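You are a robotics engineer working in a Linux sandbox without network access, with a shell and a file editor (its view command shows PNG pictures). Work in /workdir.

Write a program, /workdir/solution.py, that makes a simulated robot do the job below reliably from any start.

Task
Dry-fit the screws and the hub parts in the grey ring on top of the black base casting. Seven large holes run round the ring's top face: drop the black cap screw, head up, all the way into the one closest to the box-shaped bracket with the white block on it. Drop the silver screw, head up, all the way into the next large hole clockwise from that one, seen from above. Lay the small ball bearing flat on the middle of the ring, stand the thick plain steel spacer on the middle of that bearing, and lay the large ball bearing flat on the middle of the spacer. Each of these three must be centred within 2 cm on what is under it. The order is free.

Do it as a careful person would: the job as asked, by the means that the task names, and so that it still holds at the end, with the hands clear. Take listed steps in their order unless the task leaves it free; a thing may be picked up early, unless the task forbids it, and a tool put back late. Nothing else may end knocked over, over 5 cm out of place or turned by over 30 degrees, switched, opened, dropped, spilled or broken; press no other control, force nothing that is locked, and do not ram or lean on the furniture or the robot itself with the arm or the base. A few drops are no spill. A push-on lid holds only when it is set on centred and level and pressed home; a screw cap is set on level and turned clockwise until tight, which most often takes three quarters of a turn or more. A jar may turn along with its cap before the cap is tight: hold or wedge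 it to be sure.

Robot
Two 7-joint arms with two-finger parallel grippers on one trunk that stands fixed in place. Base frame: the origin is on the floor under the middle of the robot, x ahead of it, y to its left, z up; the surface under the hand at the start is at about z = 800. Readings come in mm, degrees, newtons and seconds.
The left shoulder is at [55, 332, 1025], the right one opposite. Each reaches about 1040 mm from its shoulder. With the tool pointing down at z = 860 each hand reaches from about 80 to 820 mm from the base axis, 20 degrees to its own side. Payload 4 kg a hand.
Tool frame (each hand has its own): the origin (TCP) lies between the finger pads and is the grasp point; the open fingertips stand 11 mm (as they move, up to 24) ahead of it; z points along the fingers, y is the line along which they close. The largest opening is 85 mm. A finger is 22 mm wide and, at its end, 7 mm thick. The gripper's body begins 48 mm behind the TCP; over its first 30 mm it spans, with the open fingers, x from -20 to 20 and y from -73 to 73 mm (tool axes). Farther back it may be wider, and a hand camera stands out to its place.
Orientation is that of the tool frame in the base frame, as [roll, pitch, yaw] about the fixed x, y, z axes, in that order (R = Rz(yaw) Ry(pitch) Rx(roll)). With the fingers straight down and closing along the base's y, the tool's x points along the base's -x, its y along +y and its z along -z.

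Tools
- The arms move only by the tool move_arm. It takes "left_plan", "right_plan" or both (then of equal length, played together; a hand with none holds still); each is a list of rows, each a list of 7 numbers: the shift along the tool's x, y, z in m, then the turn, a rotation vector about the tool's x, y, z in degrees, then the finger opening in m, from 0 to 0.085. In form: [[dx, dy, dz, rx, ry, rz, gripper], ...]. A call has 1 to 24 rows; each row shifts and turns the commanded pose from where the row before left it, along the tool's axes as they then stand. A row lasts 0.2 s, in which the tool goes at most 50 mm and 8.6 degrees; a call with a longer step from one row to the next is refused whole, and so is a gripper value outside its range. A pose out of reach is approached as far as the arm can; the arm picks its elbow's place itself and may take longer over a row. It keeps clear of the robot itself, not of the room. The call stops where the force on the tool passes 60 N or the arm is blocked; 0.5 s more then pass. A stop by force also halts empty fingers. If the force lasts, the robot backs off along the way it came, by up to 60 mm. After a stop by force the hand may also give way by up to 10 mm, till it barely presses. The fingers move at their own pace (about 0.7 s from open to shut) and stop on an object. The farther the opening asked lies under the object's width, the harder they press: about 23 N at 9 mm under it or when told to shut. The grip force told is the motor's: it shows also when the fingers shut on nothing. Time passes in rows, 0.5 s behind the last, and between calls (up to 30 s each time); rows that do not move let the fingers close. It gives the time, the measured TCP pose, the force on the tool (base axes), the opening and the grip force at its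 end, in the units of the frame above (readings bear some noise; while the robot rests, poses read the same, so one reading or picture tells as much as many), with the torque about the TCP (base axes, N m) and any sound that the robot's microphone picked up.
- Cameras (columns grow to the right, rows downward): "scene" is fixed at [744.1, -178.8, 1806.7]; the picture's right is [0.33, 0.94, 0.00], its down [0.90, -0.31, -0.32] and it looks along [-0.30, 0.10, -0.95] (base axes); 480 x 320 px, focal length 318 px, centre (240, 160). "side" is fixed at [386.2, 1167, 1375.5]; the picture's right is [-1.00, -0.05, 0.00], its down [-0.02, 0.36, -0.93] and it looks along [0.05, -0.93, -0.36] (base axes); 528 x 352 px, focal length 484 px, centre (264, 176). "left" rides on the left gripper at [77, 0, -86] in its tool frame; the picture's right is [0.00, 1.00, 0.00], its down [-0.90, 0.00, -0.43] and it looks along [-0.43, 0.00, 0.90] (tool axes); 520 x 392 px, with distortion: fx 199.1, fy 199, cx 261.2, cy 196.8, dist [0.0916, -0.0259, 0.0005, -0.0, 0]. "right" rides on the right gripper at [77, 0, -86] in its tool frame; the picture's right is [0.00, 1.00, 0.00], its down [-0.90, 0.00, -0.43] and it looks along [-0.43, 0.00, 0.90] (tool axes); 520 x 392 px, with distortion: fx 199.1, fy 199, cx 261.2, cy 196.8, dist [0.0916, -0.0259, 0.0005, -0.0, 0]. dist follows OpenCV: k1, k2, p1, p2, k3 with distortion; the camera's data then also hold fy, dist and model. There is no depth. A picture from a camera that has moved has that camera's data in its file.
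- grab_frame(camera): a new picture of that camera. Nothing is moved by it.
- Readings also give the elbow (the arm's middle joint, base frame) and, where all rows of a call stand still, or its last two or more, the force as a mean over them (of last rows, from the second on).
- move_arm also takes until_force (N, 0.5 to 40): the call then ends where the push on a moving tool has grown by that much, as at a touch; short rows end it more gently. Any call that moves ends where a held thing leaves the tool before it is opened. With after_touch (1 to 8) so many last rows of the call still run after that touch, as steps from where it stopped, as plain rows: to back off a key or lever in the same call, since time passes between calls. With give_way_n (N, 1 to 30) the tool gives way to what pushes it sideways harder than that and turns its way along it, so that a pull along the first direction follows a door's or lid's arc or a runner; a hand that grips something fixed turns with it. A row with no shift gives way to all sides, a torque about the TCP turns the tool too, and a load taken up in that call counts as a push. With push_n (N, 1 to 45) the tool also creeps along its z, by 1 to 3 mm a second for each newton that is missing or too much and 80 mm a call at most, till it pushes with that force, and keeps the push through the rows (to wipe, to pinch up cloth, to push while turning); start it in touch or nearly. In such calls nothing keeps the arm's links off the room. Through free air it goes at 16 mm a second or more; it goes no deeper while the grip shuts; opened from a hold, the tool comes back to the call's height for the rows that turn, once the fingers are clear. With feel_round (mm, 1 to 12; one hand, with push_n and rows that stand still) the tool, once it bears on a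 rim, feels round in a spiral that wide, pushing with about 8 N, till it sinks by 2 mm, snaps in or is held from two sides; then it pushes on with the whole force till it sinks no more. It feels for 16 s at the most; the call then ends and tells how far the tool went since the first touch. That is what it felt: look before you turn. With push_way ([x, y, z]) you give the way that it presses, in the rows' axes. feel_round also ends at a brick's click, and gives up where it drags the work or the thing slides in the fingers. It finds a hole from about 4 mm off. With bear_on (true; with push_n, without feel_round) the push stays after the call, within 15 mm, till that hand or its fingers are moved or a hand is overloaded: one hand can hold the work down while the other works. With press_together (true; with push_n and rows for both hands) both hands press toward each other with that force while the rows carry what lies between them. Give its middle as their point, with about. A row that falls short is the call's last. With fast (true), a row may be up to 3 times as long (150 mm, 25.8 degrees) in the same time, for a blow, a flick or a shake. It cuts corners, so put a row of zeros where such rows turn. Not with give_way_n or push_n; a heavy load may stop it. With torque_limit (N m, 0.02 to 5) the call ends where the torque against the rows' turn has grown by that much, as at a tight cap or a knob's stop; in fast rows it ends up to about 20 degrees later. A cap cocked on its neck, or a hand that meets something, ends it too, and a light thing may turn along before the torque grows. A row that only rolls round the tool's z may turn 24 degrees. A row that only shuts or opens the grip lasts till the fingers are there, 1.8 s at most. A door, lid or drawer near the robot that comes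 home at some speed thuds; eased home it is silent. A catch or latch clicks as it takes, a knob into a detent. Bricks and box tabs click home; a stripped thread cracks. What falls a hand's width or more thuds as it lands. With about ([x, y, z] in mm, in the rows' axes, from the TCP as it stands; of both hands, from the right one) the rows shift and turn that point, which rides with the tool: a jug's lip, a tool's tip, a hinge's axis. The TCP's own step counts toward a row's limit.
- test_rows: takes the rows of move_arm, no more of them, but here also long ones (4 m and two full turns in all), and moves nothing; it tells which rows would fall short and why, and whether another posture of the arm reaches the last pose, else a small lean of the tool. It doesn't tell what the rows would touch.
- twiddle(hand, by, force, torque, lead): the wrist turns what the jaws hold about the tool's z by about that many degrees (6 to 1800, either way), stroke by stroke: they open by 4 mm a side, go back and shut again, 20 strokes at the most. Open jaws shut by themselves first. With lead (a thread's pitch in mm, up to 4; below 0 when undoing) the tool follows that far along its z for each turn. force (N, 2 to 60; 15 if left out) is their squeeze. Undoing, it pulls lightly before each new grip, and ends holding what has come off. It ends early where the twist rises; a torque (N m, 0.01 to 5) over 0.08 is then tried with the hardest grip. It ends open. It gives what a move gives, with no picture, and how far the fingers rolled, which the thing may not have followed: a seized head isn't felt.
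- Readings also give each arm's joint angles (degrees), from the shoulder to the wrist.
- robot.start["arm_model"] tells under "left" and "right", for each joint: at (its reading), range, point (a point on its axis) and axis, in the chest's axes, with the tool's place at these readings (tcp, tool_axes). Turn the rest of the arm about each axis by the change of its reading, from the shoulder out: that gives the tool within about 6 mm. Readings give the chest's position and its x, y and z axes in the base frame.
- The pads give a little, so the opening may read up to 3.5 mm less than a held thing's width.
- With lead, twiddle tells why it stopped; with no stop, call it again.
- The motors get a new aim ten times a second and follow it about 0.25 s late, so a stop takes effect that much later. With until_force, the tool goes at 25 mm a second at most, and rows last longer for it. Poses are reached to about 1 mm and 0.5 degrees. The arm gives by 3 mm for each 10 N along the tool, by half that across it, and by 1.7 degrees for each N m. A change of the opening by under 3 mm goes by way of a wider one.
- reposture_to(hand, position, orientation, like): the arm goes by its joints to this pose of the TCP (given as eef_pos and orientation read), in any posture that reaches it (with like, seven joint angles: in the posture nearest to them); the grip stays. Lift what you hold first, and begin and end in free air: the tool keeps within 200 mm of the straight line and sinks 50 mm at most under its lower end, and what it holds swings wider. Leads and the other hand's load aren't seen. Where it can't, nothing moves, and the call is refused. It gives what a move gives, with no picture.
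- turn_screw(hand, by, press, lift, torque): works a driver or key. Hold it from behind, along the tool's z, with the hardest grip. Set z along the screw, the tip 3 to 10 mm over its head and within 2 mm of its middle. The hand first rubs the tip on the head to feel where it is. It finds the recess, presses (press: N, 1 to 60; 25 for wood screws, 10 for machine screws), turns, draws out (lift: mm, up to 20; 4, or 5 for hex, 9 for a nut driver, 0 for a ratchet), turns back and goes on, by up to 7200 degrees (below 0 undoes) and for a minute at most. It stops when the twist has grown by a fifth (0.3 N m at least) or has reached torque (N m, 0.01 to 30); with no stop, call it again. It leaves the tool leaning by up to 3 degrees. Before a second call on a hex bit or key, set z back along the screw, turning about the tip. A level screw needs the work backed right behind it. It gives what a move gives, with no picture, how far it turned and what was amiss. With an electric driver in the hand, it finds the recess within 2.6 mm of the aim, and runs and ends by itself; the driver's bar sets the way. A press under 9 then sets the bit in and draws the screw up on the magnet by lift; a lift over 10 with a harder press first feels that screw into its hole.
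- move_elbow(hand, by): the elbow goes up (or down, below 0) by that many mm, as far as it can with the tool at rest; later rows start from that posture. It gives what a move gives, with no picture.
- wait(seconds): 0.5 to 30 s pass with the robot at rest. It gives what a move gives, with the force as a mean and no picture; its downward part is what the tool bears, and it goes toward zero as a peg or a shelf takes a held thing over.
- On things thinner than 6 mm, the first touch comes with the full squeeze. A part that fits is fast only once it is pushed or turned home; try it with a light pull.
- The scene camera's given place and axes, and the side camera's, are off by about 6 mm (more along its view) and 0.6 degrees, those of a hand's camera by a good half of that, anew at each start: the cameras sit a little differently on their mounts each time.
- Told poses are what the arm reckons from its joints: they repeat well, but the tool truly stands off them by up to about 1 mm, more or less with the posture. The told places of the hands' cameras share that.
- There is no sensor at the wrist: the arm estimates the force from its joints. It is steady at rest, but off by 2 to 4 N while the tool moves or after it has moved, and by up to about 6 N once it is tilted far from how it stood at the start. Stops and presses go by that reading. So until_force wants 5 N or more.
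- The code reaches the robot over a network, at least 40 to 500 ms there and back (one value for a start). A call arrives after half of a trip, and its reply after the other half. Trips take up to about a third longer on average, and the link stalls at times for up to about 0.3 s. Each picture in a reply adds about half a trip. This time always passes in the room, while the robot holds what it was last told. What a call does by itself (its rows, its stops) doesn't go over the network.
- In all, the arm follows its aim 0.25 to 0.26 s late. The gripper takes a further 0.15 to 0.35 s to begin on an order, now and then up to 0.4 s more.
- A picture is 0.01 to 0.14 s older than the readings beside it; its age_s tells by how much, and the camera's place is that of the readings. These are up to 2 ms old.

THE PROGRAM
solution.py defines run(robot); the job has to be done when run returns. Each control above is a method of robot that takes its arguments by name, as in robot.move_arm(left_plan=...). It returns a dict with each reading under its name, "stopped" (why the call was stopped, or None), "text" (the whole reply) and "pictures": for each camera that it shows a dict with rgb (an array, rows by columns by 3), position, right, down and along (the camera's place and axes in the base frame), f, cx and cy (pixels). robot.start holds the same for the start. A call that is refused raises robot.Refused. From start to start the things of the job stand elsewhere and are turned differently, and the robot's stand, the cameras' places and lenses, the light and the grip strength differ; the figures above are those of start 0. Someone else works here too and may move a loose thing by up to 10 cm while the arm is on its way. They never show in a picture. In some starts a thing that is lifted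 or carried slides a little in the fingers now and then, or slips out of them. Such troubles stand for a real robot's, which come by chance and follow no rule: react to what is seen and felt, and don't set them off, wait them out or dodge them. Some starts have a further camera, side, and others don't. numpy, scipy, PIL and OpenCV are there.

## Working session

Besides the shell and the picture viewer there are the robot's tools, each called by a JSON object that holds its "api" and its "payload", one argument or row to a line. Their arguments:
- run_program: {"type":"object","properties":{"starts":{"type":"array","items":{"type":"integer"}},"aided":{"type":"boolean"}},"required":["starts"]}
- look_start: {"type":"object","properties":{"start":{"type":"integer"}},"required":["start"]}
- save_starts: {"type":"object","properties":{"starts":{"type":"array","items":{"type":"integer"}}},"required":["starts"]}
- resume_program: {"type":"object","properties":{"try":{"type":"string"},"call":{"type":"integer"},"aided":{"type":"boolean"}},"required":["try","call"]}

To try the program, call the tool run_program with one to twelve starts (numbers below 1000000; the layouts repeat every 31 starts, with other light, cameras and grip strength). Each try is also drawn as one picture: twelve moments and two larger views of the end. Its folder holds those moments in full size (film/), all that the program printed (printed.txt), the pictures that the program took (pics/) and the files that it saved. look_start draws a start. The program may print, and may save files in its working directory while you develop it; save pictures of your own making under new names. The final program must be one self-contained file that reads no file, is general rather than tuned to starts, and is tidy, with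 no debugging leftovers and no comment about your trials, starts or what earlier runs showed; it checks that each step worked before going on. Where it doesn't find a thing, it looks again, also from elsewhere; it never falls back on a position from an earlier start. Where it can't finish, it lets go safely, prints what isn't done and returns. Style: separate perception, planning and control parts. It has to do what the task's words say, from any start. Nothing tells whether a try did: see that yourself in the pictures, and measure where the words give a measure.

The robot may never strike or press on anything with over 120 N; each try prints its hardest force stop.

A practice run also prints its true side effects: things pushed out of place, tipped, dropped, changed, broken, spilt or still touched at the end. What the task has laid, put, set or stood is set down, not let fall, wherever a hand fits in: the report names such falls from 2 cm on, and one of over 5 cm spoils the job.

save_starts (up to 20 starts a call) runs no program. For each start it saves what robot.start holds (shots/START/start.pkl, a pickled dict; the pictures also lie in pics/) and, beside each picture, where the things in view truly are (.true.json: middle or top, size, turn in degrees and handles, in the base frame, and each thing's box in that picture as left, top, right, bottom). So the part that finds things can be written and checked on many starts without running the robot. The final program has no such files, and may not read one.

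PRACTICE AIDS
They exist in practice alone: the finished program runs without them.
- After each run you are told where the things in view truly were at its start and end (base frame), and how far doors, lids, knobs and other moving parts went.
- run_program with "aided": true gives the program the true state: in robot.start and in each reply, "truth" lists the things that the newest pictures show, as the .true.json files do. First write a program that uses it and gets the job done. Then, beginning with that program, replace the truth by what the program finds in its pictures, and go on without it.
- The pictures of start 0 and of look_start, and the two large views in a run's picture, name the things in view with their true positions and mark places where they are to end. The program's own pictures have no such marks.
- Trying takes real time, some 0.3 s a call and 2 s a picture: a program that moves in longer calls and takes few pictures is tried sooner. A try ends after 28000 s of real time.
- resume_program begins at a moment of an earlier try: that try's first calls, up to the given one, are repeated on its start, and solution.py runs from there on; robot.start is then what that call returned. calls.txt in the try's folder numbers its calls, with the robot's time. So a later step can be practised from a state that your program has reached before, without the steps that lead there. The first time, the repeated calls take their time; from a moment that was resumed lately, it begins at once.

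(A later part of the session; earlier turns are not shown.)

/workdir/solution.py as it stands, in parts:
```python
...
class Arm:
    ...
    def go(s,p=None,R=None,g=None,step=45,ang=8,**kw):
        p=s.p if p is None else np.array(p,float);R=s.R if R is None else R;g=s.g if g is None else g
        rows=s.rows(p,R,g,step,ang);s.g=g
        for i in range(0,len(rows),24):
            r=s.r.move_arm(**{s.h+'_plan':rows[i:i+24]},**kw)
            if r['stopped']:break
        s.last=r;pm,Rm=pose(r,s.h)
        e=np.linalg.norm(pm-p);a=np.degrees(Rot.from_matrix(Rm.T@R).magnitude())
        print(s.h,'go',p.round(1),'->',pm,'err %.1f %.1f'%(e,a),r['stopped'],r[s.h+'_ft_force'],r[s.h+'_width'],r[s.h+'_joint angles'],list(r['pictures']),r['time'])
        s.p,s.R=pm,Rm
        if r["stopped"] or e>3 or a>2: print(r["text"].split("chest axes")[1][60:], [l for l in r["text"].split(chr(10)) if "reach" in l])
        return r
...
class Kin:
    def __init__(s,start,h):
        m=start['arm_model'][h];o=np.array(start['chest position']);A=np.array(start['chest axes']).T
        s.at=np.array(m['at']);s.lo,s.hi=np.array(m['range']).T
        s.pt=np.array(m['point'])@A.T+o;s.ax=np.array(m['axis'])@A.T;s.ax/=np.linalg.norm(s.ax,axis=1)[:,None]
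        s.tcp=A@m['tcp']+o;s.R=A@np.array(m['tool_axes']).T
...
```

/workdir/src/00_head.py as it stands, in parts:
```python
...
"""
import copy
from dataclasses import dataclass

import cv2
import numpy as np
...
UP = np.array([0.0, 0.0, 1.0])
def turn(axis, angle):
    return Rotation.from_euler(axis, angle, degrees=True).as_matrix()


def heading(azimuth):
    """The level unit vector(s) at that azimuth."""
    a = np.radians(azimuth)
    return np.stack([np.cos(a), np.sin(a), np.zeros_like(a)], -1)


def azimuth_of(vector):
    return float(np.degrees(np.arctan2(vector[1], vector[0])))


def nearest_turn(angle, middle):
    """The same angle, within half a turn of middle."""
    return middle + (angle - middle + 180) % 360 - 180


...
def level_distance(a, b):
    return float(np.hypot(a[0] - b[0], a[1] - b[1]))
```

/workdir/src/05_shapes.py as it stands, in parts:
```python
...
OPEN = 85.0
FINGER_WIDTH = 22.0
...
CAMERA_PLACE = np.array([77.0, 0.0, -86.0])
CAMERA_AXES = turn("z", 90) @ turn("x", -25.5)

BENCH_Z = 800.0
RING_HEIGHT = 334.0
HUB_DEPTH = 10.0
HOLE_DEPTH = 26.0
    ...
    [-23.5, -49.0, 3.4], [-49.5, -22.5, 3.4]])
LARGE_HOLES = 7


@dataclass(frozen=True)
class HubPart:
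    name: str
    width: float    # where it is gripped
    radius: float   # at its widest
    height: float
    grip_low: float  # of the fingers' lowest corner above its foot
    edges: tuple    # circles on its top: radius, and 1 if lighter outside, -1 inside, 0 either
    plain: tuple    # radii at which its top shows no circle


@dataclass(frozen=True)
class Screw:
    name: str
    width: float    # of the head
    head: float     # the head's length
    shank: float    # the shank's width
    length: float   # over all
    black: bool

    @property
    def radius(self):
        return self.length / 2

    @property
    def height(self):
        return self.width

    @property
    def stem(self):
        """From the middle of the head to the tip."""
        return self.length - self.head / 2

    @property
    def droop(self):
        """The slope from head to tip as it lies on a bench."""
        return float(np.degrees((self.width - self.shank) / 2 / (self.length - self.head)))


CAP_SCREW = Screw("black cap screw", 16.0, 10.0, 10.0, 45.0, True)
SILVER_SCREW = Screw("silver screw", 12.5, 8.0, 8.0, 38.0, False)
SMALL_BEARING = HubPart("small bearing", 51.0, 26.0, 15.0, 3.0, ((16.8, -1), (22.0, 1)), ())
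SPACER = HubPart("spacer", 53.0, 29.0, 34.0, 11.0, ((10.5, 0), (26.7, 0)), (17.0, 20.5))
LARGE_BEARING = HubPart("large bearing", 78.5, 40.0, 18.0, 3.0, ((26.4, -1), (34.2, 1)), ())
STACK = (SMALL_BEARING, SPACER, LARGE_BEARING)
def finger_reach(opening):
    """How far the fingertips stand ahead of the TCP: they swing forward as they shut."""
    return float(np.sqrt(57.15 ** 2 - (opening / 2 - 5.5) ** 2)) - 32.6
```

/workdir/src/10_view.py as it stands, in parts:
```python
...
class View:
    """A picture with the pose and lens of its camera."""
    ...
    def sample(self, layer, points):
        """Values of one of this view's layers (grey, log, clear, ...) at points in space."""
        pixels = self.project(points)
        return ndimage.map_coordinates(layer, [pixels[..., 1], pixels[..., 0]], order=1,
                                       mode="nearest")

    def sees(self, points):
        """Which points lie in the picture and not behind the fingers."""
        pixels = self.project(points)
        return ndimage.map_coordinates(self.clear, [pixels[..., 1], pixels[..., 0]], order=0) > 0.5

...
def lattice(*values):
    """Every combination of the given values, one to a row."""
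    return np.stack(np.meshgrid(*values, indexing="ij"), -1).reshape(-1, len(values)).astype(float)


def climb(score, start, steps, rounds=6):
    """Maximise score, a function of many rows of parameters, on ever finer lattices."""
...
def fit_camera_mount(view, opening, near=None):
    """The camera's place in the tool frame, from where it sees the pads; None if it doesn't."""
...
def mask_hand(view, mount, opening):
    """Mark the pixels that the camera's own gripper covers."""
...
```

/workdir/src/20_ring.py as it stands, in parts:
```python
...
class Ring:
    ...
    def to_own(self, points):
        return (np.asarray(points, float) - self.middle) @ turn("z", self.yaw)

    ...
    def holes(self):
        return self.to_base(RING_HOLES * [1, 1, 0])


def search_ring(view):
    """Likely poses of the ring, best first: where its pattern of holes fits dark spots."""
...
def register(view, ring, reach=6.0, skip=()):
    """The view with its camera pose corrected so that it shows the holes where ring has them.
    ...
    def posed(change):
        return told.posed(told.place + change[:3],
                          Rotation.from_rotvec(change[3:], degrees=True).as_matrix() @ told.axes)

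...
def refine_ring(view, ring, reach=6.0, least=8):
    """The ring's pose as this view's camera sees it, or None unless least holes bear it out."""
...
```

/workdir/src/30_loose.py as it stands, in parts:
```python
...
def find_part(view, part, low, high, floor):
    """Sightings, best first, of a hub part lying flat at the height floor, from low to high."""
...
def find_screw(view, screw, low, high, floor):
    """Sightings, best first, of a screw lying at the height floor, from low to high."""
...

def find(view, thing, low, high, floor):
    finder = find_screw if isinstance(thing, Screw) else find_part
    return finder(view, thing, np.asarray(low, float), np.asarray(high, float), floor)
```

View /workdir/dev/z.png

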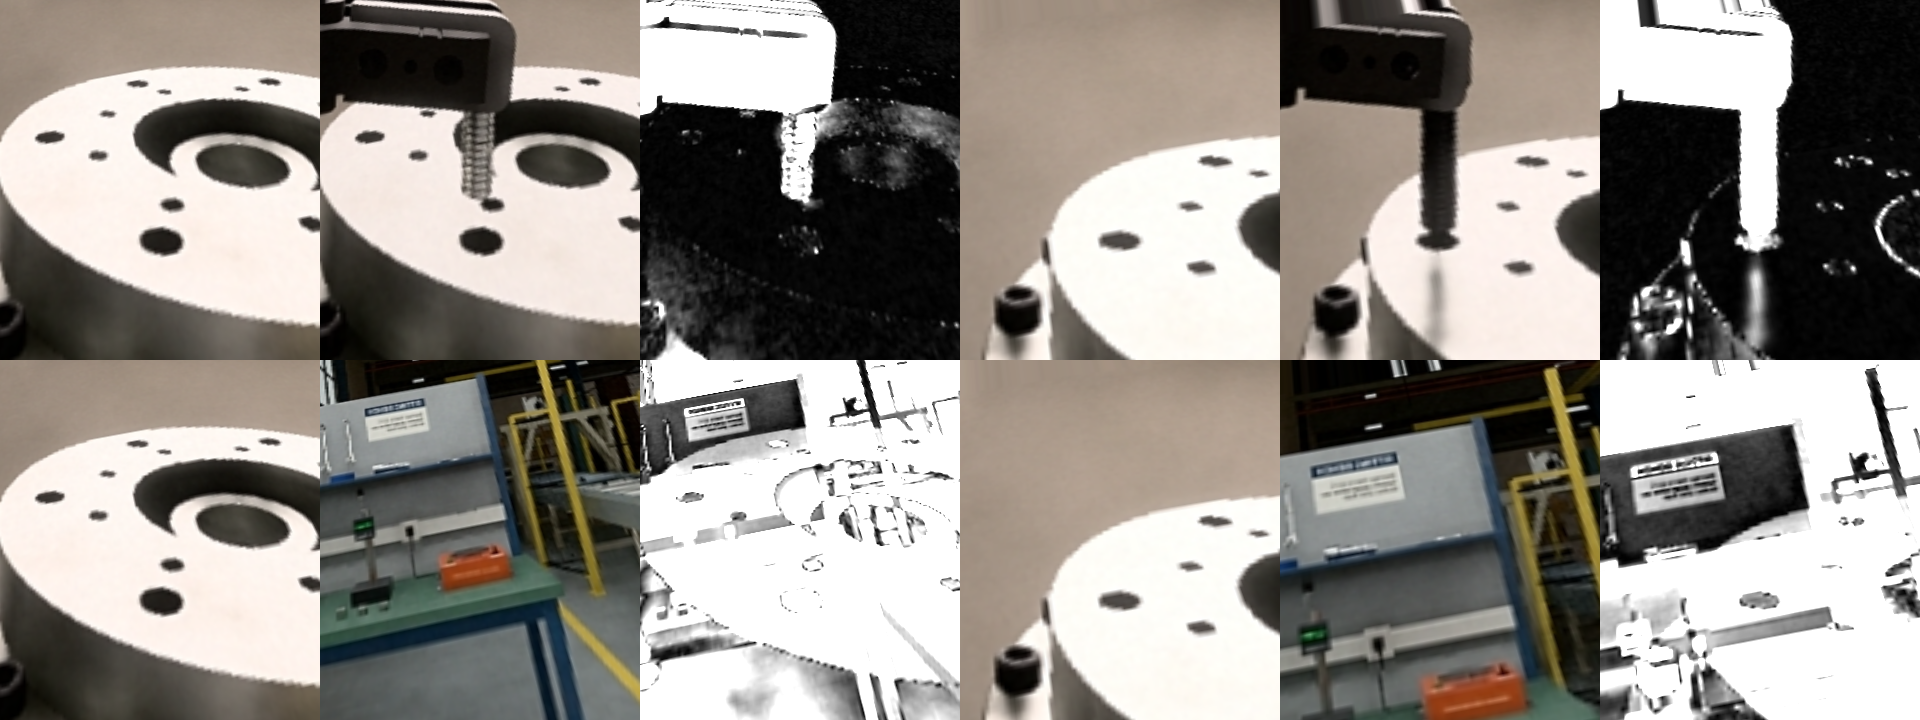

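```bash
cd /workdir; cat >> src/20_ring.py <<'E'
def find_bracket(view, ring):
    """The azimuth from the ring's middle to the white block on the bracket; None if it isn't seen."""
    whiteness = view.rgb.min(axis=2) / np.percentile(view.grey, 99.5)
    yaws = np.arange(-180.0, 180.0)

    def patch(x, y):
        own = WHITE_BLOCK + lattice(x + np.array([-4, 0, 4]), y + np.array([-3, 0, 3]), (0,))
        points = np.array([Ring(ring.middle, yaw).to_base(own) for yaw in yaws])
        return np.where(view.sees(points).all(axis=1), view.sample(whiteness, points).mean(axis=1), np.nan)

    ends = np.minimum(patch(0, -20.5), patch(0, 20.5))
    beside = np.mean([patch(0, 0), patch(0, -48), patch(0, 48), patch(26, -20), patch(26, 20)], axis=0)
    score = np.nan_to_num(ends - beside)
    find_bracket.score = score #DEV
    if score.max() < 0.3:
        return None
    return float(yaws[np.argmax(score)]) + azimuth_of(WHITE_BLOCK)


E
python - <<'E'
import re
p='/workdir/src/05_shapes.py';s=open(p).read()
s=s.replace("LARGE_HOLES = 7\n","""LARGE_HOLES = 7
# The casting, from the middle of the ring's face, with its bracket toward -x: the top of the white
# block, round solids as radius and top, and boxes as middle (x, y), half size (x, y) and top.
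WHITE_BLOCK = np.array([-152.0, 16.0, -99.0])
CASTING_ROUNDS = ((92, 0), (115, -20), (145, -260))
CASTING_BOXES = ((-152, 16, 17, 30, -99), (-140, 16, 35, 120, -129), (0, 0, 197, 200, -309))
""")
open(p,'w').write(s)
E
cat > src/40_upright.py <<'E'
# An upright screw, seen from the side against an earlier picture without it

def change_between(before, after):
    """How much each pixel has changed, from 0 to 1, beyond a change of exposure."""
    rise = after.grey - before.grey
    shades = (before.grey // 16).astype(int)
    usual = np.array(ndimage.median(rise, shades, np.arange(16)))
    return np.tanh(np.abs(rise - usual[shades]) / 80)


def screw_flanks(radius, low, high):
    """Points on a cylinder's outline, with the way outward: x across the view, y toward it, z up."""
    points = lattice((-radius, radius), (0,), np.arange(low, high, 1.0))
    return points, np.sign(points) * [1, 0, 0]


def screw_end(radius, height, way):
    """The same for the rim that outlines a lower (way -1) or upper (1) end, seen from above."""
    points = radius * heading(-90 * way + np.linspace(-45, 45, 7)) + height * UP
    return points, np.tile(way * UP, (len(points), 1))


def fit_upright(view, change, outline, tip, way, shifts, rises, leans):
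    """Fit a screw's outline to what has changed, in the upright plane through tip along way.

    Gives its tip, how far it leans toward way, and the contrast along its weakest side.
    """
    facing = turn("z", azimuth_of(view.place - tip) - 90)
    sides = [(points @ facing.T, outward @ facing.T) for points, outward in outline]

    def contrasts(rows, gap):
        for points, outward in sides:
            ahead = rows[:, :1] + np.radians(rows[:, 2:]) * points[:, 2]
            placed = tip + points + ahead[..., None] * way + rows[:, 1, None, None] * UP
            yield (view.sample(change, placed - gap * outward)
                   - view.sample(change, placed + gap * outward)).mean(axis=1)

    rows = lattice(shifts, rises, leans)
    start = rows[np.argmax(sum(contrasts(rows, 2.0)))]
    best, _ = climb(lambda rows: sum(contrasts(rows, 1.0)), start, [0.5, 0.5, 1.5], rounds=5)
    shift, rise, lean = best
    return tip + shift * way + rise * UP, float(lean), float(min(contrasts(best[None], 2.0))[0])


def measure_hanging(view, before, screw, tip, way, bare):
    """The tip and the lean of a held screw of which the length bare shows; None if it isn't seen."""
    radius = screw.shank / 2
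    outline = [screw_flanks(radius, 1.5, bare / 2), screw_flanks(radius, bare / 2, bare),
               screw_end(radius - 1, 0, -1)]
    tip, lean, contrast = fit_upright(view, change_between(before, view), outline, tip, way,
                                      np.arange(-20, 21), np.arange(-12, 13), np.arange(-30, 31, 3))
    measure_hanging.contrast = contrast #DEV
    return (tip, lean) if contrast > 0.12 else None


def measure_standing(view, before, screw, hole):
    """How far a screw that stands in a hole is above its bottom; None if it isn't seen there."""
    radius, neck = screw.width / 2, screw.length - screw.head
    outline = [screw_flanks(radius, neck, screw.length), screw_end(radius - 0.5, screw.length, 1)]
    bottom = hole - HOLE_DEPTH * UP
    across = heading(azimuth_of(view.place - hole) + 90)
    tip, _, contrast = fit_upright(view, change_between(before, view), outline, bottom, across,
                                   np.arange(-3, 4), np.arange(-3, HOLE_DEPTH + 1), (0,))
    measure_standing.contrast = contrast #DEV
    return float(tip[2] - bottom[2]) if contrast > 0.08 else None


E
cat > src/50_plan.py <<'E'
# ------------------------------------------------------------------------------------------------
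# Planning
# ------------------------------------------------------------------------------------------------

@dataclass(frozen=True, eq=False)
class Pose:
    """A hand's pose, or with arrays a run of them. The fingers always close along a level line."""
    place: np.ndarray
    azimuth: float  # of the side that bears the camera
    tilt: float     # how far the fingers are swung up that way from straight down

    @property
    def axes(self):
        ahead, tilt = heading(self.azimuth), np.radians(self.tilt)[..., None]
        x = np.cos(tilt) * ahead + np.sin(tilt) * UP
        z = np.sin(tilt) * ahead - np.cos(tilt) * UP
        return np.stack([x, np.cross(z, x), z], -1)

    def shifted(self, shift):
        return Pose(self.place + shift, self.azimuth, self.tilt)

    def raised(self, height):
        return self.shifted(height * UP)

    def gap_to(self, other):
        """The length of the way to another pose, and the turn on it."""
        return (float(np.linalg.norm(other.place - self.place)),
                float(np.hypot(other.azimuth - self.azimuth, other.tilt - self.tilt)))

    def line_to(self, other, step, angle):
        """The run of poses to another one, at most so far and so much of a turn apart."""
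        length, swing = self.gap_to(other)
        count = int(max(length / step, swing / angle)) + 2
        return Pose(*(np.linspace(getattr(self, name), getattr(other, name), count)[1:]
                      for name in ("place", "azimuth", "tilt")))


def pose_bringing(point, target, azimuth, tilt):
    """The pose so turned that brings a point of the tool frame to the target."""
    pose = Pose(target, azimuth, tilt)
    return pose.shifted(-pose.axes @ point)


# Where each hand rests, high over the bench, and joint angles like those it should have there.
REST = {"right": (Pose(np.array([400.0, -280.0, 1260.0]), 15.0, 50.0), [0, -25, 0, 100, 0, 60, 0]),
        "left": (Pose(np.array([350.0, 520.0, 1330.0]), 20.0, 55.0), [-50, -25, 0, 100, 0, 60, 0])}
WRIST_BENT_UP = [35, -20, 0, 125, -60, -45, 60]


class Reach:
    """What an arm reaches with its elbow up, judged by the lengths of its links."""

    def __init__(self, start, hand):
        model = start["arm_model"][hand]
        points = np.vstack([model["point"], model["tcp"]]) @ start["chest axes"] + start["chest position"]
        self.shoulder = np.append(points[0, :2], points[1, 2])
        self.upper, self.fore, self.hand = np.linalg.norm(np.diff(points[1::2], axis=0), axis=1)

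    def bearing(self, point):
        return azimuth_of(point - self.shoulder)

    def margin(self, pose):
        """How far a pose is within the arm's nearest limit, with a degree counted as 3 mm."""
        along = pose.axes[..., 2]
        wrist = pose.place - self.hand * along - self.shoulder
        span = np.linalg.norm(wrist, axis=-1)
        way = np.degrees(np.arctan2(wrist[..., 1], wrist[..., 0]))
        corner = (self.fore ** 2 + span ** 2 - self.upper ** 2) / (2 * self.fore * span)
        slope = (np.arcsin(wrist[..., 2] / span) - np.arccos(np.clip(corner, -1, 1)))[..., None]
        forearm = np.cos(slope) * heading(way) + np.sin(slope) * UP
        bend = np.degrees(np.arccos(np.clip((forearm * along).sum(axis=-1), -1, 1)))
        return np.min([span - 280, self.upper + self.fore - 10 - span, wrist[..., 0] - 40,
                       3 * (115 - bend), 3 * (190 - np.abs(pose.azimuth - way))], axis=0)


def hand_balls(opening, load):
    """Balls (x, y, z, radius in the tool frame) that cover the hand and a load of that radius."""
    half, tip = opening / 2, finger_reach(opening)
    side = [(5, half + 3, tip - 5, 7), (-5, half + 3, tip - 5, 7), (0, half + 5, tip - 22, 12),
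            (0, half + 10, tip - 42, 18), (0, half / 2 + 30, -48, 24), (62, 28, -165, 28)]
    middle = [(0, 0, 12, load), (-48, 0, -105, 24), (80, 0, -95, 34), (0, 0, -90, 44),
              (0, 0, -140, 48), (0, 0, -195, 48), (0, 0, -250, 48), (0, 0, -310, 55)]
    return np.vstack([side, np.array(side) * [1, -1, 1, 1], middle])


class Scene:
    """What has been seen: the casting, the things on the bench, and the parts stacked so far."""

    def __init__(self):
        self.ring = None
        self.bracket = None
        self.loose = {}
        self.stacked = {}

    def screw_holes(self):
        """The numbers of the large hole closest to the bracket and of the next one clockwise."""
        ways = np.array([azimuth_of(hole - self.ring.middle) for hole in self.ring.holes[:LARGE_HOLES]])
        closest = np.argmin(np.abs(nearest_turn(ways, self.bracket) - self.bracket))
        return [int(number) for number in np.argsort((ways[closest] - ways) % 360)[:2]]

    def stack_top(self):
        """The middle of what the next hub part is to be set on."""
        tops = [foot + part.height * UP for part, foot in self.stacked.items()]
        return tops[-1] if tops else self.ring.middle - HUB_DEPTH * UP

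    def casting_distance(self, points):
        own = Ring(self.ring.middle, self.bracket - azimuth_of(WHITE_BLOCK)).to_own(points)
        solids = [(np.hypot(own[..., 0], own[..., 1]) - radius, top) for radius, top in CASTING_ROUNDS]
        solids += [(np.linalg.norm(np.maximum(np.abs(own[..., :2] - box[:2]) - box[2:4], 0), axis=-1),
                    box[4]) for box in CASTING_BOXES]
        return np.min([solid_distance(beside, own[..., 2] - top) for beside, top in solids], axis=0)

    def clearance(self, pose, opening=OPEN, load=0.0, but=None):
        """The least gap from a hand to the casting and to every known thing but one."""
        balls = hand_balls(opening, load)
        points = pose.place[..., None, :] + balls[:, :3] @ np.swapaxes(pose.axes, -1, -2)
        gaps = [self.casting_distance(points)]
        feet = {thing: sighting.foot for thing, sighting in self.loose.items()} | self.stacked
        for thing, foot in feet.items():
            if thing is not but:
                beside = np.linalg.norm((points - foot)[..., :2], axis=-1) - thing.radius
                gaps.append(solid_distance(beside, points[..., 2] - foot[2] - thing.height))
        return float((np.array(gaps) - balls[:, 3]).min())


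def solid_distance(beside, above):
    """The distance to an upright solid from points so far beside it and above its top."""
    return np.hypot(np.maximum(beside, 0), np.maximum(above, 0))


def routes(scene, reach, start, goal, opening, load):
    """Lists of poses that lead in straight lines to goal, clear and within reach, shortest first."""
    room = min(40.0, *(scene.clearance(pose, opening, load) - 3 for pose in (start, goal)))
    slack = min(5.0, *(reach.margin(pose) - 5 for pose in (start, goal)))
    tilt = float(np.clip(goal.tilt, 20, 45))
    stations = [Pose(place, reach.bearing(place) + twist, tilt) for twist in (0, 50)
                for place in lattice((340, 430), (-280, -120, 40, 200), (960, 1100, 1250))]

    @functools.cache
    def is_clear(a, b):
        line = a.line_to(b, 20, 8)
        return reach.margin(line).min() > slack and scene.clearance(line, opening, load) > room

    def effort(route):
        return sum(np.dot(a.gap_to(b), (1, 2)) for a, b in itertools.pairwise(route))

    for count in range(3):
        found = [(start, *between, goal) for between in itertools.permutations(stations, count)]
        for route in sorted(found, key=effort):
            if all(is_clear(a, b) for a, b in itertools.pairwise(route)):
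                yield route[1:]


@dataclass
class Grasp:
    thing: object
    pose: Pose
    opening: float      # of the fingers on their way down
    point: np.ndarray   # in the tool frame: a screw's tip, or the middle of a hub part's foot
    setting_tilt: float  # of the hand, at which the thing stands as it is to be set


def screw_grasps(screw, sighting, reach):
    """Grasps by the head, which points to the camera's side, so that a level hand holds it upright."""
    lying = turn("z", sighting.azimuth) @ turn("y", -screw.droop) @ [1, 0, 0]
    head = sighting.foot + (screw.stem - screw.length / 2) * heading(sighting.azimuth) + screw.width / 2 * UP
    middle = reach.bearing(head)
    for azimuth in {nearest_turn(sighting.azimuth, middle + twist) for twist in (-15, 15)}:
        for tilt in (0.0, -6.0, -12.0, -18.0, -24.0, 6.0):
            corner = np.array([-np.sign(tilt) * FINGER_WIDTH / 2, 0, finger_reach(screw.width)])
            lowest = head - corner[0] * (abs(tilt) / 40 - 1) * heading(azimuth)
            pose = pose_bringing(corner, np.append(lowest[:2], sighting.foot[2] + 1.7), azimuth, tilt)
            tip = (head - screw.stem * lying - pose.place) @ pose.axes
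            yield Grasp(screw, pose, screw.width + 22, tip, 90 + tilt - screw.droop), 1.5 * abs(tilt)


def part_grasps(part, sighting, reach):
    """Grasps across a hub part, with the hand tilted so that it reaches the top of the casting."""
    for twist in range(-140, 141, 10):
        for tilt in (30.0, 38.0, 46.0, 54.0):
            azimuth = reach.bearing(sighting.foot) + twist
            corner = np.array([-FINGER_WIDTH / 2, 0, finger_reach(part.width)])
            lowest = sighting.foot + part.grip_low * UP - (50 - tilt) / 4 * heading(azimuth)
            pose = pose_bringing(corner, lowest, azimuth, tilt)
            foot = (sighting.foot - pose.place) @ pose.axes
            yield Grasp(part, pose, min(OPEN, part.width + 24), foot, tilt), 1.5 * tilt + 0.15 * abs(twist)


def setting_pose(scene, reach, grasp, top):
    """The pose at which a held hub part stands on top."""
    return pose_bringing(grasp.point, top, reach.bearing(scene.ring.middle), grasp.setting_tilt)


def plan_grasps(scene, reach, thing, near=None):
    """Clear grasps within reach, best first. Given near, those turned like that pose come first."""
    is_screw = isinstance(thing, Screw)
    ranked = []
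    for grasp, cost in (screw_grasps if is_screw else part_grasps)(thing, scene.loose[thing], reach):
        poses = [grasp.pose, grasp.pose.raised(HIGH_HOVER)]
        if not is_screw:
            poses.append(setting_pose(scene, reach, grasp, scene.stack_top()).raised(SETTING_HOVER))
        margin = min(reach.margin(pose) for pose in poses)
        ease = min(reach.margin(pose) for pose in poses[:2])
        room = min(scene.clearance(grasp.pose, grasp.opening, but=thing),
                   scene.clearance(grasp.pose.raised(LOW_HOVER).line_to(poses[1], 35, 9), but=thing))
        if margin > 0 and room > 1:
            cost += 3 * max(0, 30 - room) + 2 * max(0, 20 - margin) + 0.3 * max(0, 60 - ease)
            ranked.append((cost + (near.gap_to(grasp.pose)[1] if near else 0), grasp))
    return [grasp for _, grasp in sorted(ranked, key=lambda entry: entry[0])]


def inserting_azimuth(reach, grasp, hole):
    """The way the hand points as it sets a screw: as near to straight ahead as leaves the arm room."""
    def ease(azimuth):
        pose = pose_bringing(grasp.point, hole, azimuth, grasp.setting_tilt)
        return min(reach.margin(pose), 60) - 0.1 * abs(azimuth)

    return max((0.0, -5.0, -10.0, -15.0, -20.0, -25.0), key=ease)


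def watching_pose(ring, hole):
    """The left hand's pose beside the ring, from which its camera looks across a hole."""
    return Pose(np.array([hole[0], ring.middle[1] + 150, ring.middle[2] - 24]), -90.0, 65.0)


def search_poses(scene, reach, near):
    """Poses from which the hand's camera covers the bench, each the nearest to the one before."""
    for height in (200, 130):
        poses = []
        for place in lattice((300, 460), (-240, -60, 120, 320), (BENCH_Z + height,)):
            choices = (Pose(place, reach.bearing(place) + twist, tilt)
                       for tilt in (12.0, 25.0, 40.0) for twist in (0, 60, -60))
            poses += itertools.islice((pose for pose in choices
                                       if reach.margin(pose) > 10 and scene.clearance(pose) > 35), 1)
        while poses:
            pose = min(poses, key=lambda pose: level_distance(pose.place, near))
            poses.remove(pose)
            near = pose.place
            yield pose


E
cat > src/60_control.py <<'E'
# ------------------------------------------------------------------------------------------------
# Control
# ------------------------------------------------------------------------------------------------

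class Trouble(Exception):
    """A step didn't go as planned."""


class Arm:
    """One arm with its gripper and its camera."""

    def __init__(self, robot, hand, scene):
        self.robot, self.hand, self.scene = robot, hand, scene
        self.reach = Reach(robot.start, hand)
        self.mount = CAMERA_PLACE
        self.opening = OPEN
        self.grasp = None
        self.note(robot.start, 180.0)

    def note(self, reply, azimuth):
        """Take in a call's readings; azimuth tells roughly how far round the hand has turned."""
        self.axes = Rotation.from_euler("xyz", reply[f"{self.hand}_orientation"], degrees=True).as_matrix()
        self.pose = Pose(np.array(reply[f"{self.hand}_eef_pos"], float),
                         nearest_turn(azimuth_of(self.axes[:, 1]) + 90, azimuth),
                         azimuth_of([-self.axes[2, 2], self.axes[2, 0]]))
        self.width = reply[f"{self.hand}_width"]
        self.stopped = reply["stopped"]
        self.reply = reply #DEV

    def to_base(self, point):
        return self.pose.place + self.axes @ point

    def to_tool(self, point):
        return (point - self.pose.place) @ self.axes

    def look(self):
        view = View(self.robot.grab_frame(camera=self.hand)["pictures"][self.hand])
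        return self.mounted(view)

    def mounted(self, view):
        mask_hand(view, self.mount, self.width)
        return view.posed(self.to_base(self.mount), self.axes @ CAMERA_AXES)

    def calibrate(self):
        """Learn where the camera sits from the open fingers in its picture, and give that view."""
        view = View(self.robot.grab_frame(camera=self.hand)["pictures"][self.hand])
        mount = fit_camera_mount(view, self.width)
        if mount is not None:
            self.mount = mount
        return self.mounted(view)

    def rows(self, route, step, angle):
        """The rows that lead through the poses of a route, and the hand's azimuth after each."""
        rows, azimuths = [], []
        place, axes = self.pose.place, self.axes
        for start, end in itertools.pairwise((self.pose, *route)):
            line = start.line_to(end, step, angle)
            for next_place, next_axes in zip(line.place, line.axes):
                swing = Rotation.from_matrix(axes.T @ next_axes).as_rotvec(degrees=True)
                rows.append(np.r_[(next_place - place) @ axes / 1000, swing, self.opening / 1000].tolist())
                place, axes = next_place, next_axes
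            azimuths += list(line.azimuth)
        return rows, azimuths

    def can_follow(self, route):
        rows, _ = self.rows(route, 150, 30)
        try:
            return "fall short" not in self.robot.test_rows(**{f"{self.hand}_plan": rows})["text"]
        except self.robot.Refused:
            return False

    def play(self, route, step, **options):
        """Run along a route until its end or a stop."""
        rows, azimuths = self.rows(route, step, 7.5)
        for first in range(0, len(rows), 24):
            reply = self.robot.move_arm(**{f"{self.hand}_plan": rows[first:first + 24]}, **options)
            self.note(reply, np.mean(azimuths[first:first + 24]))
            self.check_hold()
            if self.stopped:
                break

    def check_hold(self):
        if self.grasp and self.width < self.grasp.thing.width * 0.55:
            thing, self.grasp = self.grasp.thing, None
            raise Trouble(f"the {thing.name} has left the fingers")

    def move(self, *route, step=40.0):
        """Go through free air in straight lines."""
        self.play(route, step)
        length, swing = self.pose.gap_to(route[-1])
        if self.stopped or length > 8 or swing > 3:
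            raise Trouble(f"the {self.hand} hand ended {length:.0f} mm short: {self.stopped}")

    def settle(self, pose, within):
        """Go to a nearby pose, and again while the readings are farther off than within."""
        for _ in range(4):
            self.move(pose, step=15.0)
            if level_distance(self.pose.place, pose.place) < within:
                break

    def feel_to(self, pose, force=6.0):
        """Go slowly to a pose, and tell whether a touch has ended the move."""
        self.play([pose], 4.0, until_force=force)
        return bool(self.stopped)

    def travel(self, goal):
        """Go round the casting to goal, and tell whether the arm had a way."""
        load = self.grasp.thing.radius + 15 if self.grasp else 0.0
        for route in itertools.islice(routes(self.scene, self.reach, self.pose, goal, self.width, load), 4):
            if self.can_follow(route):
                self.move(*route)
                return True
        return False

    def reposture(self, pose, like):
        """Go by the joints to a pose high in free air, into a posture like the given one."""
        angles = Rotation.from_matrix(pose.axes).as_euler("xyz", degrees=True)
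        try:
            reply = self.robot.reposture_to(hand=self.hand, position=pose.place.tolist(),
                                            orientation=angles.tolist(), like=like)
        except self.robot.Refused:
            return self.move(pose)
        self.note(reply, pose.azimuth)
        self.check_hold()
        if self.stopped:
            raise Trouble(f"the {self.hand} arm was stopped: {self.stopped}")

    def set_fingers(self, opening):
        self.opening = min(opening, OPEN)
        reply = self.robot.move_arm(**{f"{self.hand}_plan": [[0, 0, 0, 0, 0, 0, self.opening / 1000]]})
        self.note(reply, self.pose.azimuth)

    def release(self, by):
        self.grasp = None
        self.set_fingers(self.width + by)


E
cat > src/70_job.py <<'E'
# ------------------------------------------------------------------------------------------------
# The job
# ------------------------------------------------------------------------------------------------

class Job:
    def __init__(self, robot):
        self.robot = robot
        self.scene = Scene()
        self.right = Arm(robot, "right", self.scene)
        self.left = Arm(robot, "left", self.scene)
        self.undone = [SILVER_SCREW, CAP_SCREW, *STACK]

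    # Getting ready

    def unfold(self):
        """Bring both arms to their rest, with the cameras on top."""
        for arm in (self.left, self.right):
            arm.play([arm.pose.shifted([-35, 0, 1265 - arm.pose.place[2]])], 40.0)
        for arm in (self.left, self.right):
            arm.reposture(*REST[arm.hand])

    def survey_casting(self):
        """Find the ring and the bracket from afar, then measure the ring from close by."""
        arm, scene = self.right, self.scene
        rest = REST["right"][0]
        for shift in ((0, 0, 0), (50, 130, 30), (90, 0, 50), (50, -120, 30), (30, 280, 30)):
            arm.move(rest.shifted(shift))
            view = arm.calibrate()
            scene.ring = next(filter(None, (refine_ring(view, ring) for ring in search_ring(view))), None)
            scene.bracket = scene.ring and find_bracket(view, scene.ring)
            if scene.bracket is not None:
                break
        else:
            raise Trouble("the ring and the bracket aren't to be seen")
        way = arm.reach.bearing(scene.ring.middle)
        arm.move(Pose(scene.ring.middle - 70 * heading(way) + 75 * UP, way, 50.0))
        scene.ring = refine_ring(arm.look(), scene.ring) or scene.ring

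    # Finding and picking up

    def glance(self, low, high):
        """Look at the bench from low to high, note the things there, and give those seen."""
        view = self.right.look()
        low, high = np.maximum(low, BENCH_LOW), np.minimum(high, BENCH_HIGH)
        seen = find_things(view, self.undone, low, high, BENCH_Z, self.scene.casting_distance)
        self.scene.loose.update(seen)
        return seen

    def search(self, thing):
        """Look over the bench from one place after another until the thing is seen."""
        last = self.scene.loose.pop(thing, None)
        near = last.foot if last else (BENCH_LOW + BENCH_HIGH) / 2
        for pose in search_poses(self.scene, self.right.reach, near):
            if self.right.travel(pose) and thing in self.glance(BENCH_LOW, BENCH_HIGH):
                return
        raise Trouble(f"the {thing.name} isn't to be seen")

    def close_in(self, thing):
        """Come down over a thing, looking again at each stage, and give the grasp that is left."""
        arm, scene = self.right, self.scene
        near = None
        if thing not in scene.loose:
            self.search(thing)
        for _ in range(10):
            grasps = plan_grasps(scene, arm.reach, thing, near)
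            if not grasps:
                raise Trouble(f"no grasp of the {thing.name} is clear and within reach")
            goal = grasps[0].pose
            off, swing = level_distance(arm.pose.place, goal.place), arm.pose.gap_to(goal)[1]
            height = arm.pose.place[2] - goal.place[2]
            if off < 12 and swing < 10 and height < LOW_HOVER + 10:
                return grasps[0]
            if off < 30 and swing < 25 and height < HIGH_HOVER + 20:
                arm.move(goal.raised(LOW_HOVER), step=25.0)
            else:
                self.rise()
                if not any(arm.travel(grasp.pose.raised(HIGH_HOVER)) for grasp in grasps[:12]):
                    raise Trouble(f"the arm has no way to the {thing.name}")
            near, foot = arm.pose, scene.loose[thing].foot[:2]
            if thing not in self.glance(foot - 140, foot + 140):
                self.rise()
                self.search(thing)
                near = None
        raise Trouble(f"the {thing.name} isn't seen twice in the same place")

    def pick(self, thing):
        arm = self.right
        grasp = self.close_in(thing)
        arm.opening = grasp.opening
        arm.settle(grasp.pose.raised(LOW_HOVER - 10), within=1.2)
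        arm.feel_to(grasp.pose, force=8.0)
        if arm.pose.place[2] > grasp.pose.place[2] + 3.5:
            raise Trouble(f"the fingers met something on their way down to the {thing.name}")
        arm.set_fingers(0.0)
        if abs(arm.width - thing.width) > 1.5 + 0.04 * thing.width:
            width = arm.width
            arm.set_fingers(grasp.opening)
            raise Trouble(f"the fingers shut to {width:.0f} mm, which isn't the {thing.name}'s width")
        arm.grasp = grasp
        del self.scene.loose[thing]
        arm.move(grasp.pose.raised(HIGH_HOVER), step=25.0)
        return grasp

    # Screws

    def fit_screw(self, screw):
        arm, scene = self.right, self.scene
        number = scene.screw_holes()[0 if screw is CAP_SCREW else 1]
        hole = scene.ring.holes[number]
        grasp = self.pick(screw)
        azimuth = inserting_azimuth(arm.reach, grasp, hole)
        ready = Pose(hole - 90 * heading(azimuth) + 120 * UP, azimuth, grasp.setting_tilt)
        if not arm.travel(Pose(ready.place, azimuth + 15, 45.0)):
            raise Trouble("the arm has no way to the ring")
        arm.reposture(ready, WRIST_BENT_UP)
        watching = watching_pose(scene.ring, hole)
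        self.left.move(watching.shifted([-60, 200, 110]), watching.shifted([0, 70, 30]), watching)
        before = self.left.calibrate()
        self.insert(grasp, number, azimuth, before)
        arm.release(by=16.0)
        arm.move(arm.pose.raised(35), ready, step=25.0)
        height = measure_standing(self.watch(number), before, screw, scene.ring.holes[number])
        print('standing', height, measure_standing.contrast) #DEV
        if height is None or height > 4:
            raise Trouble(f"the {screw.name} isn't seen at the bottom of its hole")

    def watch(self, number):
        """A picture of the left camera, placed by the ring's holes other than that one."""
        view = register(self.left.look(), self.scene.ring, skip=[number])
        if view is None:
            raise Trouble("the left camera doesn't make out the ring's holes")
        return view

    def line_up(self, grasp, number, azimuth, before):
        """Hold a screw upright over its hole, and measure both; give where the hole is."""
        arm, scene = self.right, self.scene
        for _ in range(3):
            hole = scene.ring.holes[number]
            arm.settle(pose_bringing(grasp.point, hole + 12 * UP, azimuth, grasp.setting_tilt), within=3.0)
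            scene.ring = refine_ring(arm.look(), scene.ring, least=5) or scene.ring
            tip = arm.to_base(grasp.point)
            corner = arm.to_base([-FINGER_WIDTH / 2, 0, finger_reach(arm.width)])
            bare = np.clip(corner[2] - tip[2] - 8, 10, 24)
            seen = measure_hanging(self.watch(number), before, grasp.thing, tip, heading(azimuth), bare)
            print('hanging', seen and (seen[0]-tip, seen[1]), measure_hanging.contrast, bare, 'hole', scene.ring.holes[number]) #DEV
            if seen is None:
                raise Trouble(f"the {grasp.thing.name} isn't seen under the fingers")
            grasp.point = arm.to_tool(seen[0])
            if abs(seen[1]) < 2.5:
                return scene.ring.holes[number]
            grasp.setting_tilt = arm.pose.tilt + seen[1]
        raise Trouble(f"the {grasp.thing.name} doesn't hang upright")

    def insert(self, grasp, number, azimuth, before):
        arm = self.right
        for _ in range(3):
            hole = self.line_up(grasp, number, azimuth, before)
            mouth = pose_bringing(grasp.point, hole, azimuth, grasp.setting_tilt)
            corner = arm.to_base([-FINGER_WIDTH / 2, 0, finger_reach(arm.width)])
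            depth = min(20.0, corner[2] - arm.to_base(grasp.point)[2] - 7)
            for shift in np.vstack([np.zeros(3), 1.0 * heading(np.array([90, 270, 0, 180]))]):
                arm.settle(mouth.shifted(shift + 4 * UP), within=0.5)
                arm.feel_to(mouth.shifted(shift - depth * UP))
                print('inserted', arm.to_base(grasp.point) - hole) #DEV
                if mouth.place[2] - arm.pose.place[2] > min(9.0, depth - 2):
                    return
                arm.move(arm.pose.raised(6))
        raise Trouble(f"the {grasp.thing.name} doesn't go into its hole")

    # Hub parts

    def fit_part(self, part):
        arm, scene = self.right, self.scene
        grasp = self.pick(part)
        top = scene.stack_top()
        if not arm.travel(setting_pose(scene, arm.reach, grasp, top).raised(SETTING_HOVER)):
            raise Trouble("the arm has no way to the ring")
        held = self.spot_part(part, arm.to_base(grasp.point))
        print('held', held is not None and arm.to_tool(held) - grasp.point) #DEV
        if held is not None:
            grasp.point = arm.to_tool(held) * [1, 0, 1]
        seat = setting_pose(scene, arm.reach, grasp, top)
        arm.settle(seat.raised(20), within=1.5)
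        touched = arm.feel_to(seat.raised(-8), force=7.0)
        height = arm.pose.place[2] - seat.place[2]
        print('touch', touched, height) #DEV
        if not touched or height > 7:
            raise Trouble(f"the {part.name} doesn't come to rest on its seat")
        arm.release(by=9.0)
        arm.move(arm.pose.raised(LOW_HOVER + 10), step=15.0)
        arm.set_fingers(OPEN)
        foot = self.spot_part(part, top)
        print('set', foot is not None and foot - top) #DEV
        if foot is None or level_distance(foot, top) > 12:
            raise Trouble(f"the {part.name} isn't seen on the middle of its seat")
        scene.stacked[part] = foot

    def spot_part(self, part, foot):
        """Where the foot of a part is that should be near this place; None if it isn't seen."""
        sightings = find_part(self.right.look(), part, foot[:2] - 30, foot[:2] + 30, foot[2])
        print('spot', part.name, [(s.foot - foot, s.score) for s in sightings[:2]]) #DEV
        return sightings[0].foot if sightings and sightings[0].score > 0.7 * part.sure else None

    # Keeping out of harm's way

    def rise(self):
        """Lift the right hand straight up, clear of what is on the bench or on the ring."""
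        arm, ring = self.right, self.scene.ring
        over_ring = ring and level_distance(arm.pose.place, ring.middle) < 130
        lift = (ring.middle[2] + 100 if over_ring else BENCH_Z + 110) - arm.pose.place[2]
        if lift > 5:
            arm.play([arm.pose.raised(lift)], 25.0)

    def put_back(self):
        """Set what the right hand holds down where it was picked up."""
        arm = self.right
        grasp = arm.grasp
        if not arm.travel(grasp.pose.raised(HIGH_HOVER)):
            raise Trouble(f"the arm has no way to put the {grasp.thing.name} back")
        arm.feel_to(grasp.pose.raised(-3))
        arm.release(by=20.0)
        self.rise()

    def withdraw(self):
        """Bring both hands to their rest, empty and open."""
        self.rise()
        if self.left.pose.gap_to(REST["left"][0])[0] > 20:
            self.left.move(self.left.pose.shifted([0, 70, 30]), self.left.pose.shifted([-60, 200, 110]),
                           REST["left"][0])
        self.go_to_rest()
        if self.right.grasp:
            self.put_back()
            self.go_to_rest()
        if self.right.opening != OPEN:
            self.right.set_fingers(OPEN)

    def go_to_rest(self):
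        arm = self.right
        rest, like = REST["right"]
        if arm.pose.place[2] < rest.place[2] - 15 and not arm.travel(rest):
            raise Trouble("the arm has no way back to its rest")
        arm.reposture(rest, like)

    def attempt(self, step, *things):
        """Do a step, beginning anew after any trouble, and tell whether it has worked."""
        for _ in range(ATTEMPTS):
            try:
                self.withdraw()
                step(*things)
                return True
            except (Trouble, self.robot.Refused) as trouble:
                print(f"Trouble: {trouble}.")
        return False

    def work(self):
        self.unfold()
        if not self.attempt(self.survey_casting):
            return
        for screw in (SILVER_SCREW, CAP_SCREW):
            if self.attempt(self.fit_screw, screw):
                self.undone.remove(screw)
        for part in STACK:
            if not self.attempt(self.fit_part, part):
                break
            self.undone.remove(part)


def run(robot):
    job = Job(robot)
    try:
        job.work()
        job.withdraw()
    except (Trouble, robot.Refused) as trouble:
        print(f"Trouble: {trouble}.")
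    if job.undone:
        print("Not fitted:", ", ".join(thing.name for thing in job.undone))
    else:
        print("Both screws and the three hub parts are fitted.")
E
python - <<'E'
p='/workdir/src/00_head.py';s=open(p).read()
s=s.replace("import copy\n","import copy\nimport functools\nimport itertools\n");open(p,'w').write(s)
p='/workdir/src/05_shapes.py';s=open(p).read()
s=s.replace("BENCH_Z = 800.0\n","BENCH_Z = 800.0\nBENCH_LOW, BENCH_HIGH = np.array([170.0, -460.0]), np.array([720.0, 600.0])  # as far as it is searched\n")
s=s.replace("    plain: tuple    # radii at which its top shows no circle\n","    plain: tuple    # radii at which its top shows no circle\n    sure: float     # the score from which a sighting counts\n")
s=s.replace("    black: bool\n","    black: bool\n    sure: float     # the score from which a sighting counts\n")
s=s.replace("45.0, True)","45.0, True, 0.55)").replace("38.0, False)","38.0, False, 0.2)")
s=s.replace("(22.0, 1)), ())","(22.0, 1)), (), 0.75)").replace("(17.0, 20.5))","(17.0, 20.5), 0.45)").replace("(34.2, 1)), ())","(34.2, 1)), (), 0.75)")
open(p,'w').write(s)
p='/workdir/src/50_plan.py';s=open(p).read()
s=s.replace("@dataclass(frozen=True, eq=False)\nclass Pose","HIGH_HOVER = 110.0  # above a grasp: where the hand first looks closely, and where a lift ends\nLOW_HOVER = 40.0    # above a grasp: where it looks last\nSETTING_HOVER = 55.0\n\n\n@dataclass(frozen=True, eq=False)\nclass Pose");open(p,'w').write(s)
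p='/workdir/src/70_job.py';s=open(p).read()
s=s.replace("class Job:","ATTEMPTS = 3\n\n\nclass Job:");open(p,'w').write(s)
p='/workdir/src/30_loose.py';s=open(p).read()
s=s[:s.index("def find(view")]+'''def find_things(view, things, low, high, floor, casting_distance):
    """The best sighting of each of the things that lie free at the height floor, from low to high."""
    seen = {}
    for thing in sorted(things, key=lambda thing: -thing.width):
        finder = find_screw if isinstance(thing, Screw) else find_part
        for sighting in finder(view, thing, low, high, floor):
            sight_line = np.linspace(sighting.foot, view.place, 40)
            if (sighting.score > thing.sure and casting_distance(sight_line).min() > 3
                    and all(level_distance(sighting.foot, seen[other].foot) > (other.width + thing.width) / 2.5
                            for other in seen)):
                seen[thing] = sighting
                break
    return seen


'''
open(p,'w').write(s)
E
cat > src/90_dev.py <<'E'


import pickle, time, traceback
np.set_printoptions(precision=1, suppress=True, linewidth=200)
NAMES={'cap screw':CAP_SCREW,'zinc screw':SILVER_SCREW,'small ball bearing':SMALL_BEARING,'large steel spacer':SPACER,'large ball bearing':LARGE_BEARING}
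TNAME={v:k for k,v in NAMES.items()}
LOG=[]; TRUTH={}; JOB=[]
class Spy:
    def __init__(s, robot): s.r=robot; s.start=robot.start; s.Refused=robot.Refused; s.n=0; s.pic=None
    def __getattr__(s, name):
        def call(**kw):
            s.n+=1
            try: r=getattr(s.r,name)(**kw)
            except s.r.Refused as e:
                print('   #%d'%s.n,name,'REFUSED',e); raise
            if name=='grab_frame':
                s.pic=r['pictures'][kw['camera']]
                T={t['name']:t for t in r.get('truth',[])}
                s.T=T
                for n in NAMES:
                    if n in T and n in TRUTH and np.abs(np.subtract(T[n]['centre'],TRUTH[n]['centre'])).max()>1.5:
                        print('      truth:',n,T[n]['centre'],'tilt',T[n].get('tilt'),'yaw',T[n].get('yaw'))
                TRUTH.update(T)
                print('   #%d'%s.n,'picture',kw['camera'],'log',len(LOG))
            elif name=='test_rows':
                if 'short' in r['text']: print('   #%d'%s.n,r['text'][:330])
            else:
                h=kw.get('hand') or ('left' if 'left_plan' in kw else 'right')
                print('   #%d'%s.n,'t%.0f'%r['time'],name[:4],h[0].upper(),len(kw.get(h+'_plan',[])),r[h+'_eef_pos'],'w',r[h+'_width'],'F',r[h+'_ft_force'],'q',[round(v) for v in r[h+'_joint angles']],'el',[round(v) for v in r[h+'_elbow']],r['stopped'] or '',[l for l in r['text'].split('\n') if 'sound' in l or 'heard' in l or 'reach' in l or 'felt' in l] or '')
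            return r
        return call
_mounted=Arm.mounted
def mounted(self, view):
    v=_mounted(self, view); sc=self.scene
    LOG.append(dict(hand=self.hand,pic=self.robot.pic,place=v.place,axes=v.axes,mount=self.mount,width=self.width,tcp=self.pose.place,tool=self.axes,az=self.pose.azimuth,tilt=self.pose.tilt,
        truth=dict(self.robot.T),n=self.robot.n,who=[f.name for f in traceback.extract_stack()[-6:-1]],ring=sc.ring and (sc.ring.middle,sc.ring.yaw),bracket=sc.bracket,
        rtcp=JOB[0].right.pose.place,rtool=JOB[0].right.axes,grasp=JOB[0].right.grasp and (JOB[0].right.grasp.thing.name,JOB[0].right.grasp.point)))
    return v
Arm.mounted=mounted
_init=Job.__init__
def init(self, robot): _init(self, robot); JOB.append(self)
Job.__init__=init
_find_things=find_things
def find_things(view, things, low, high, floor, *a):
    seen=_find_things(view, things, low, high, floor, *a)
    T=LOG[-1]['truth']
    if CHEAT and SILVER_SCREW in things:
        seen.pop(SILVER_SCREW,None)
        if 'zinc screw' in T:
            c=np.array(T['zinc screw']['centre'][:2])
            f=[s for s in find_screw(view,SILVER_SCREW,c-8,c+8,floor) if level_distance(s.foot,c)<15]
            if f: seen[SILVER_SCREW]=f[0]
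    print('      seen:',[(t.name[:7],s.foot[:2],round(s.score,2),round(s.azimuth),s.foot[:2]-T[TNAME[t]]['centre'][:2] if TNAME[t] in T else None) for t,s in seen.items()])
    return seen
_run=run
def run(robot):
    try: _run(Spy(robot))
    finally: pickle.dump(LOG,open('log.pkl','wb'))
    print('.'*3000)
E
cat > dev/build.py <<'E'
import sys,glob,re
mode=sys.argv[1]
src=''.join(open(f).read() for f in sorted(glob.glob('/workdir/src/[0-8]*.py')))
if mode=='final': src=''.join(l for l in src.splitlines(True) if '#DEV' not in l)
else:
    src+=open('/workdir/src/90_dev.py').read()+'\nCHEAT=%s\n'%(mode=='cheat')
    for f in sys.argv[2:]: src+=open(f).read()
open('/workdir/solution.py','w').write(src);compile(src,'solution.py','exec');print(len(src.splitlines()),'lines')
E
sed -i "s/    print('.'\*3000)//" src/90_dev.py
python dev/build.py cheat
```

```text
1321 lines
```

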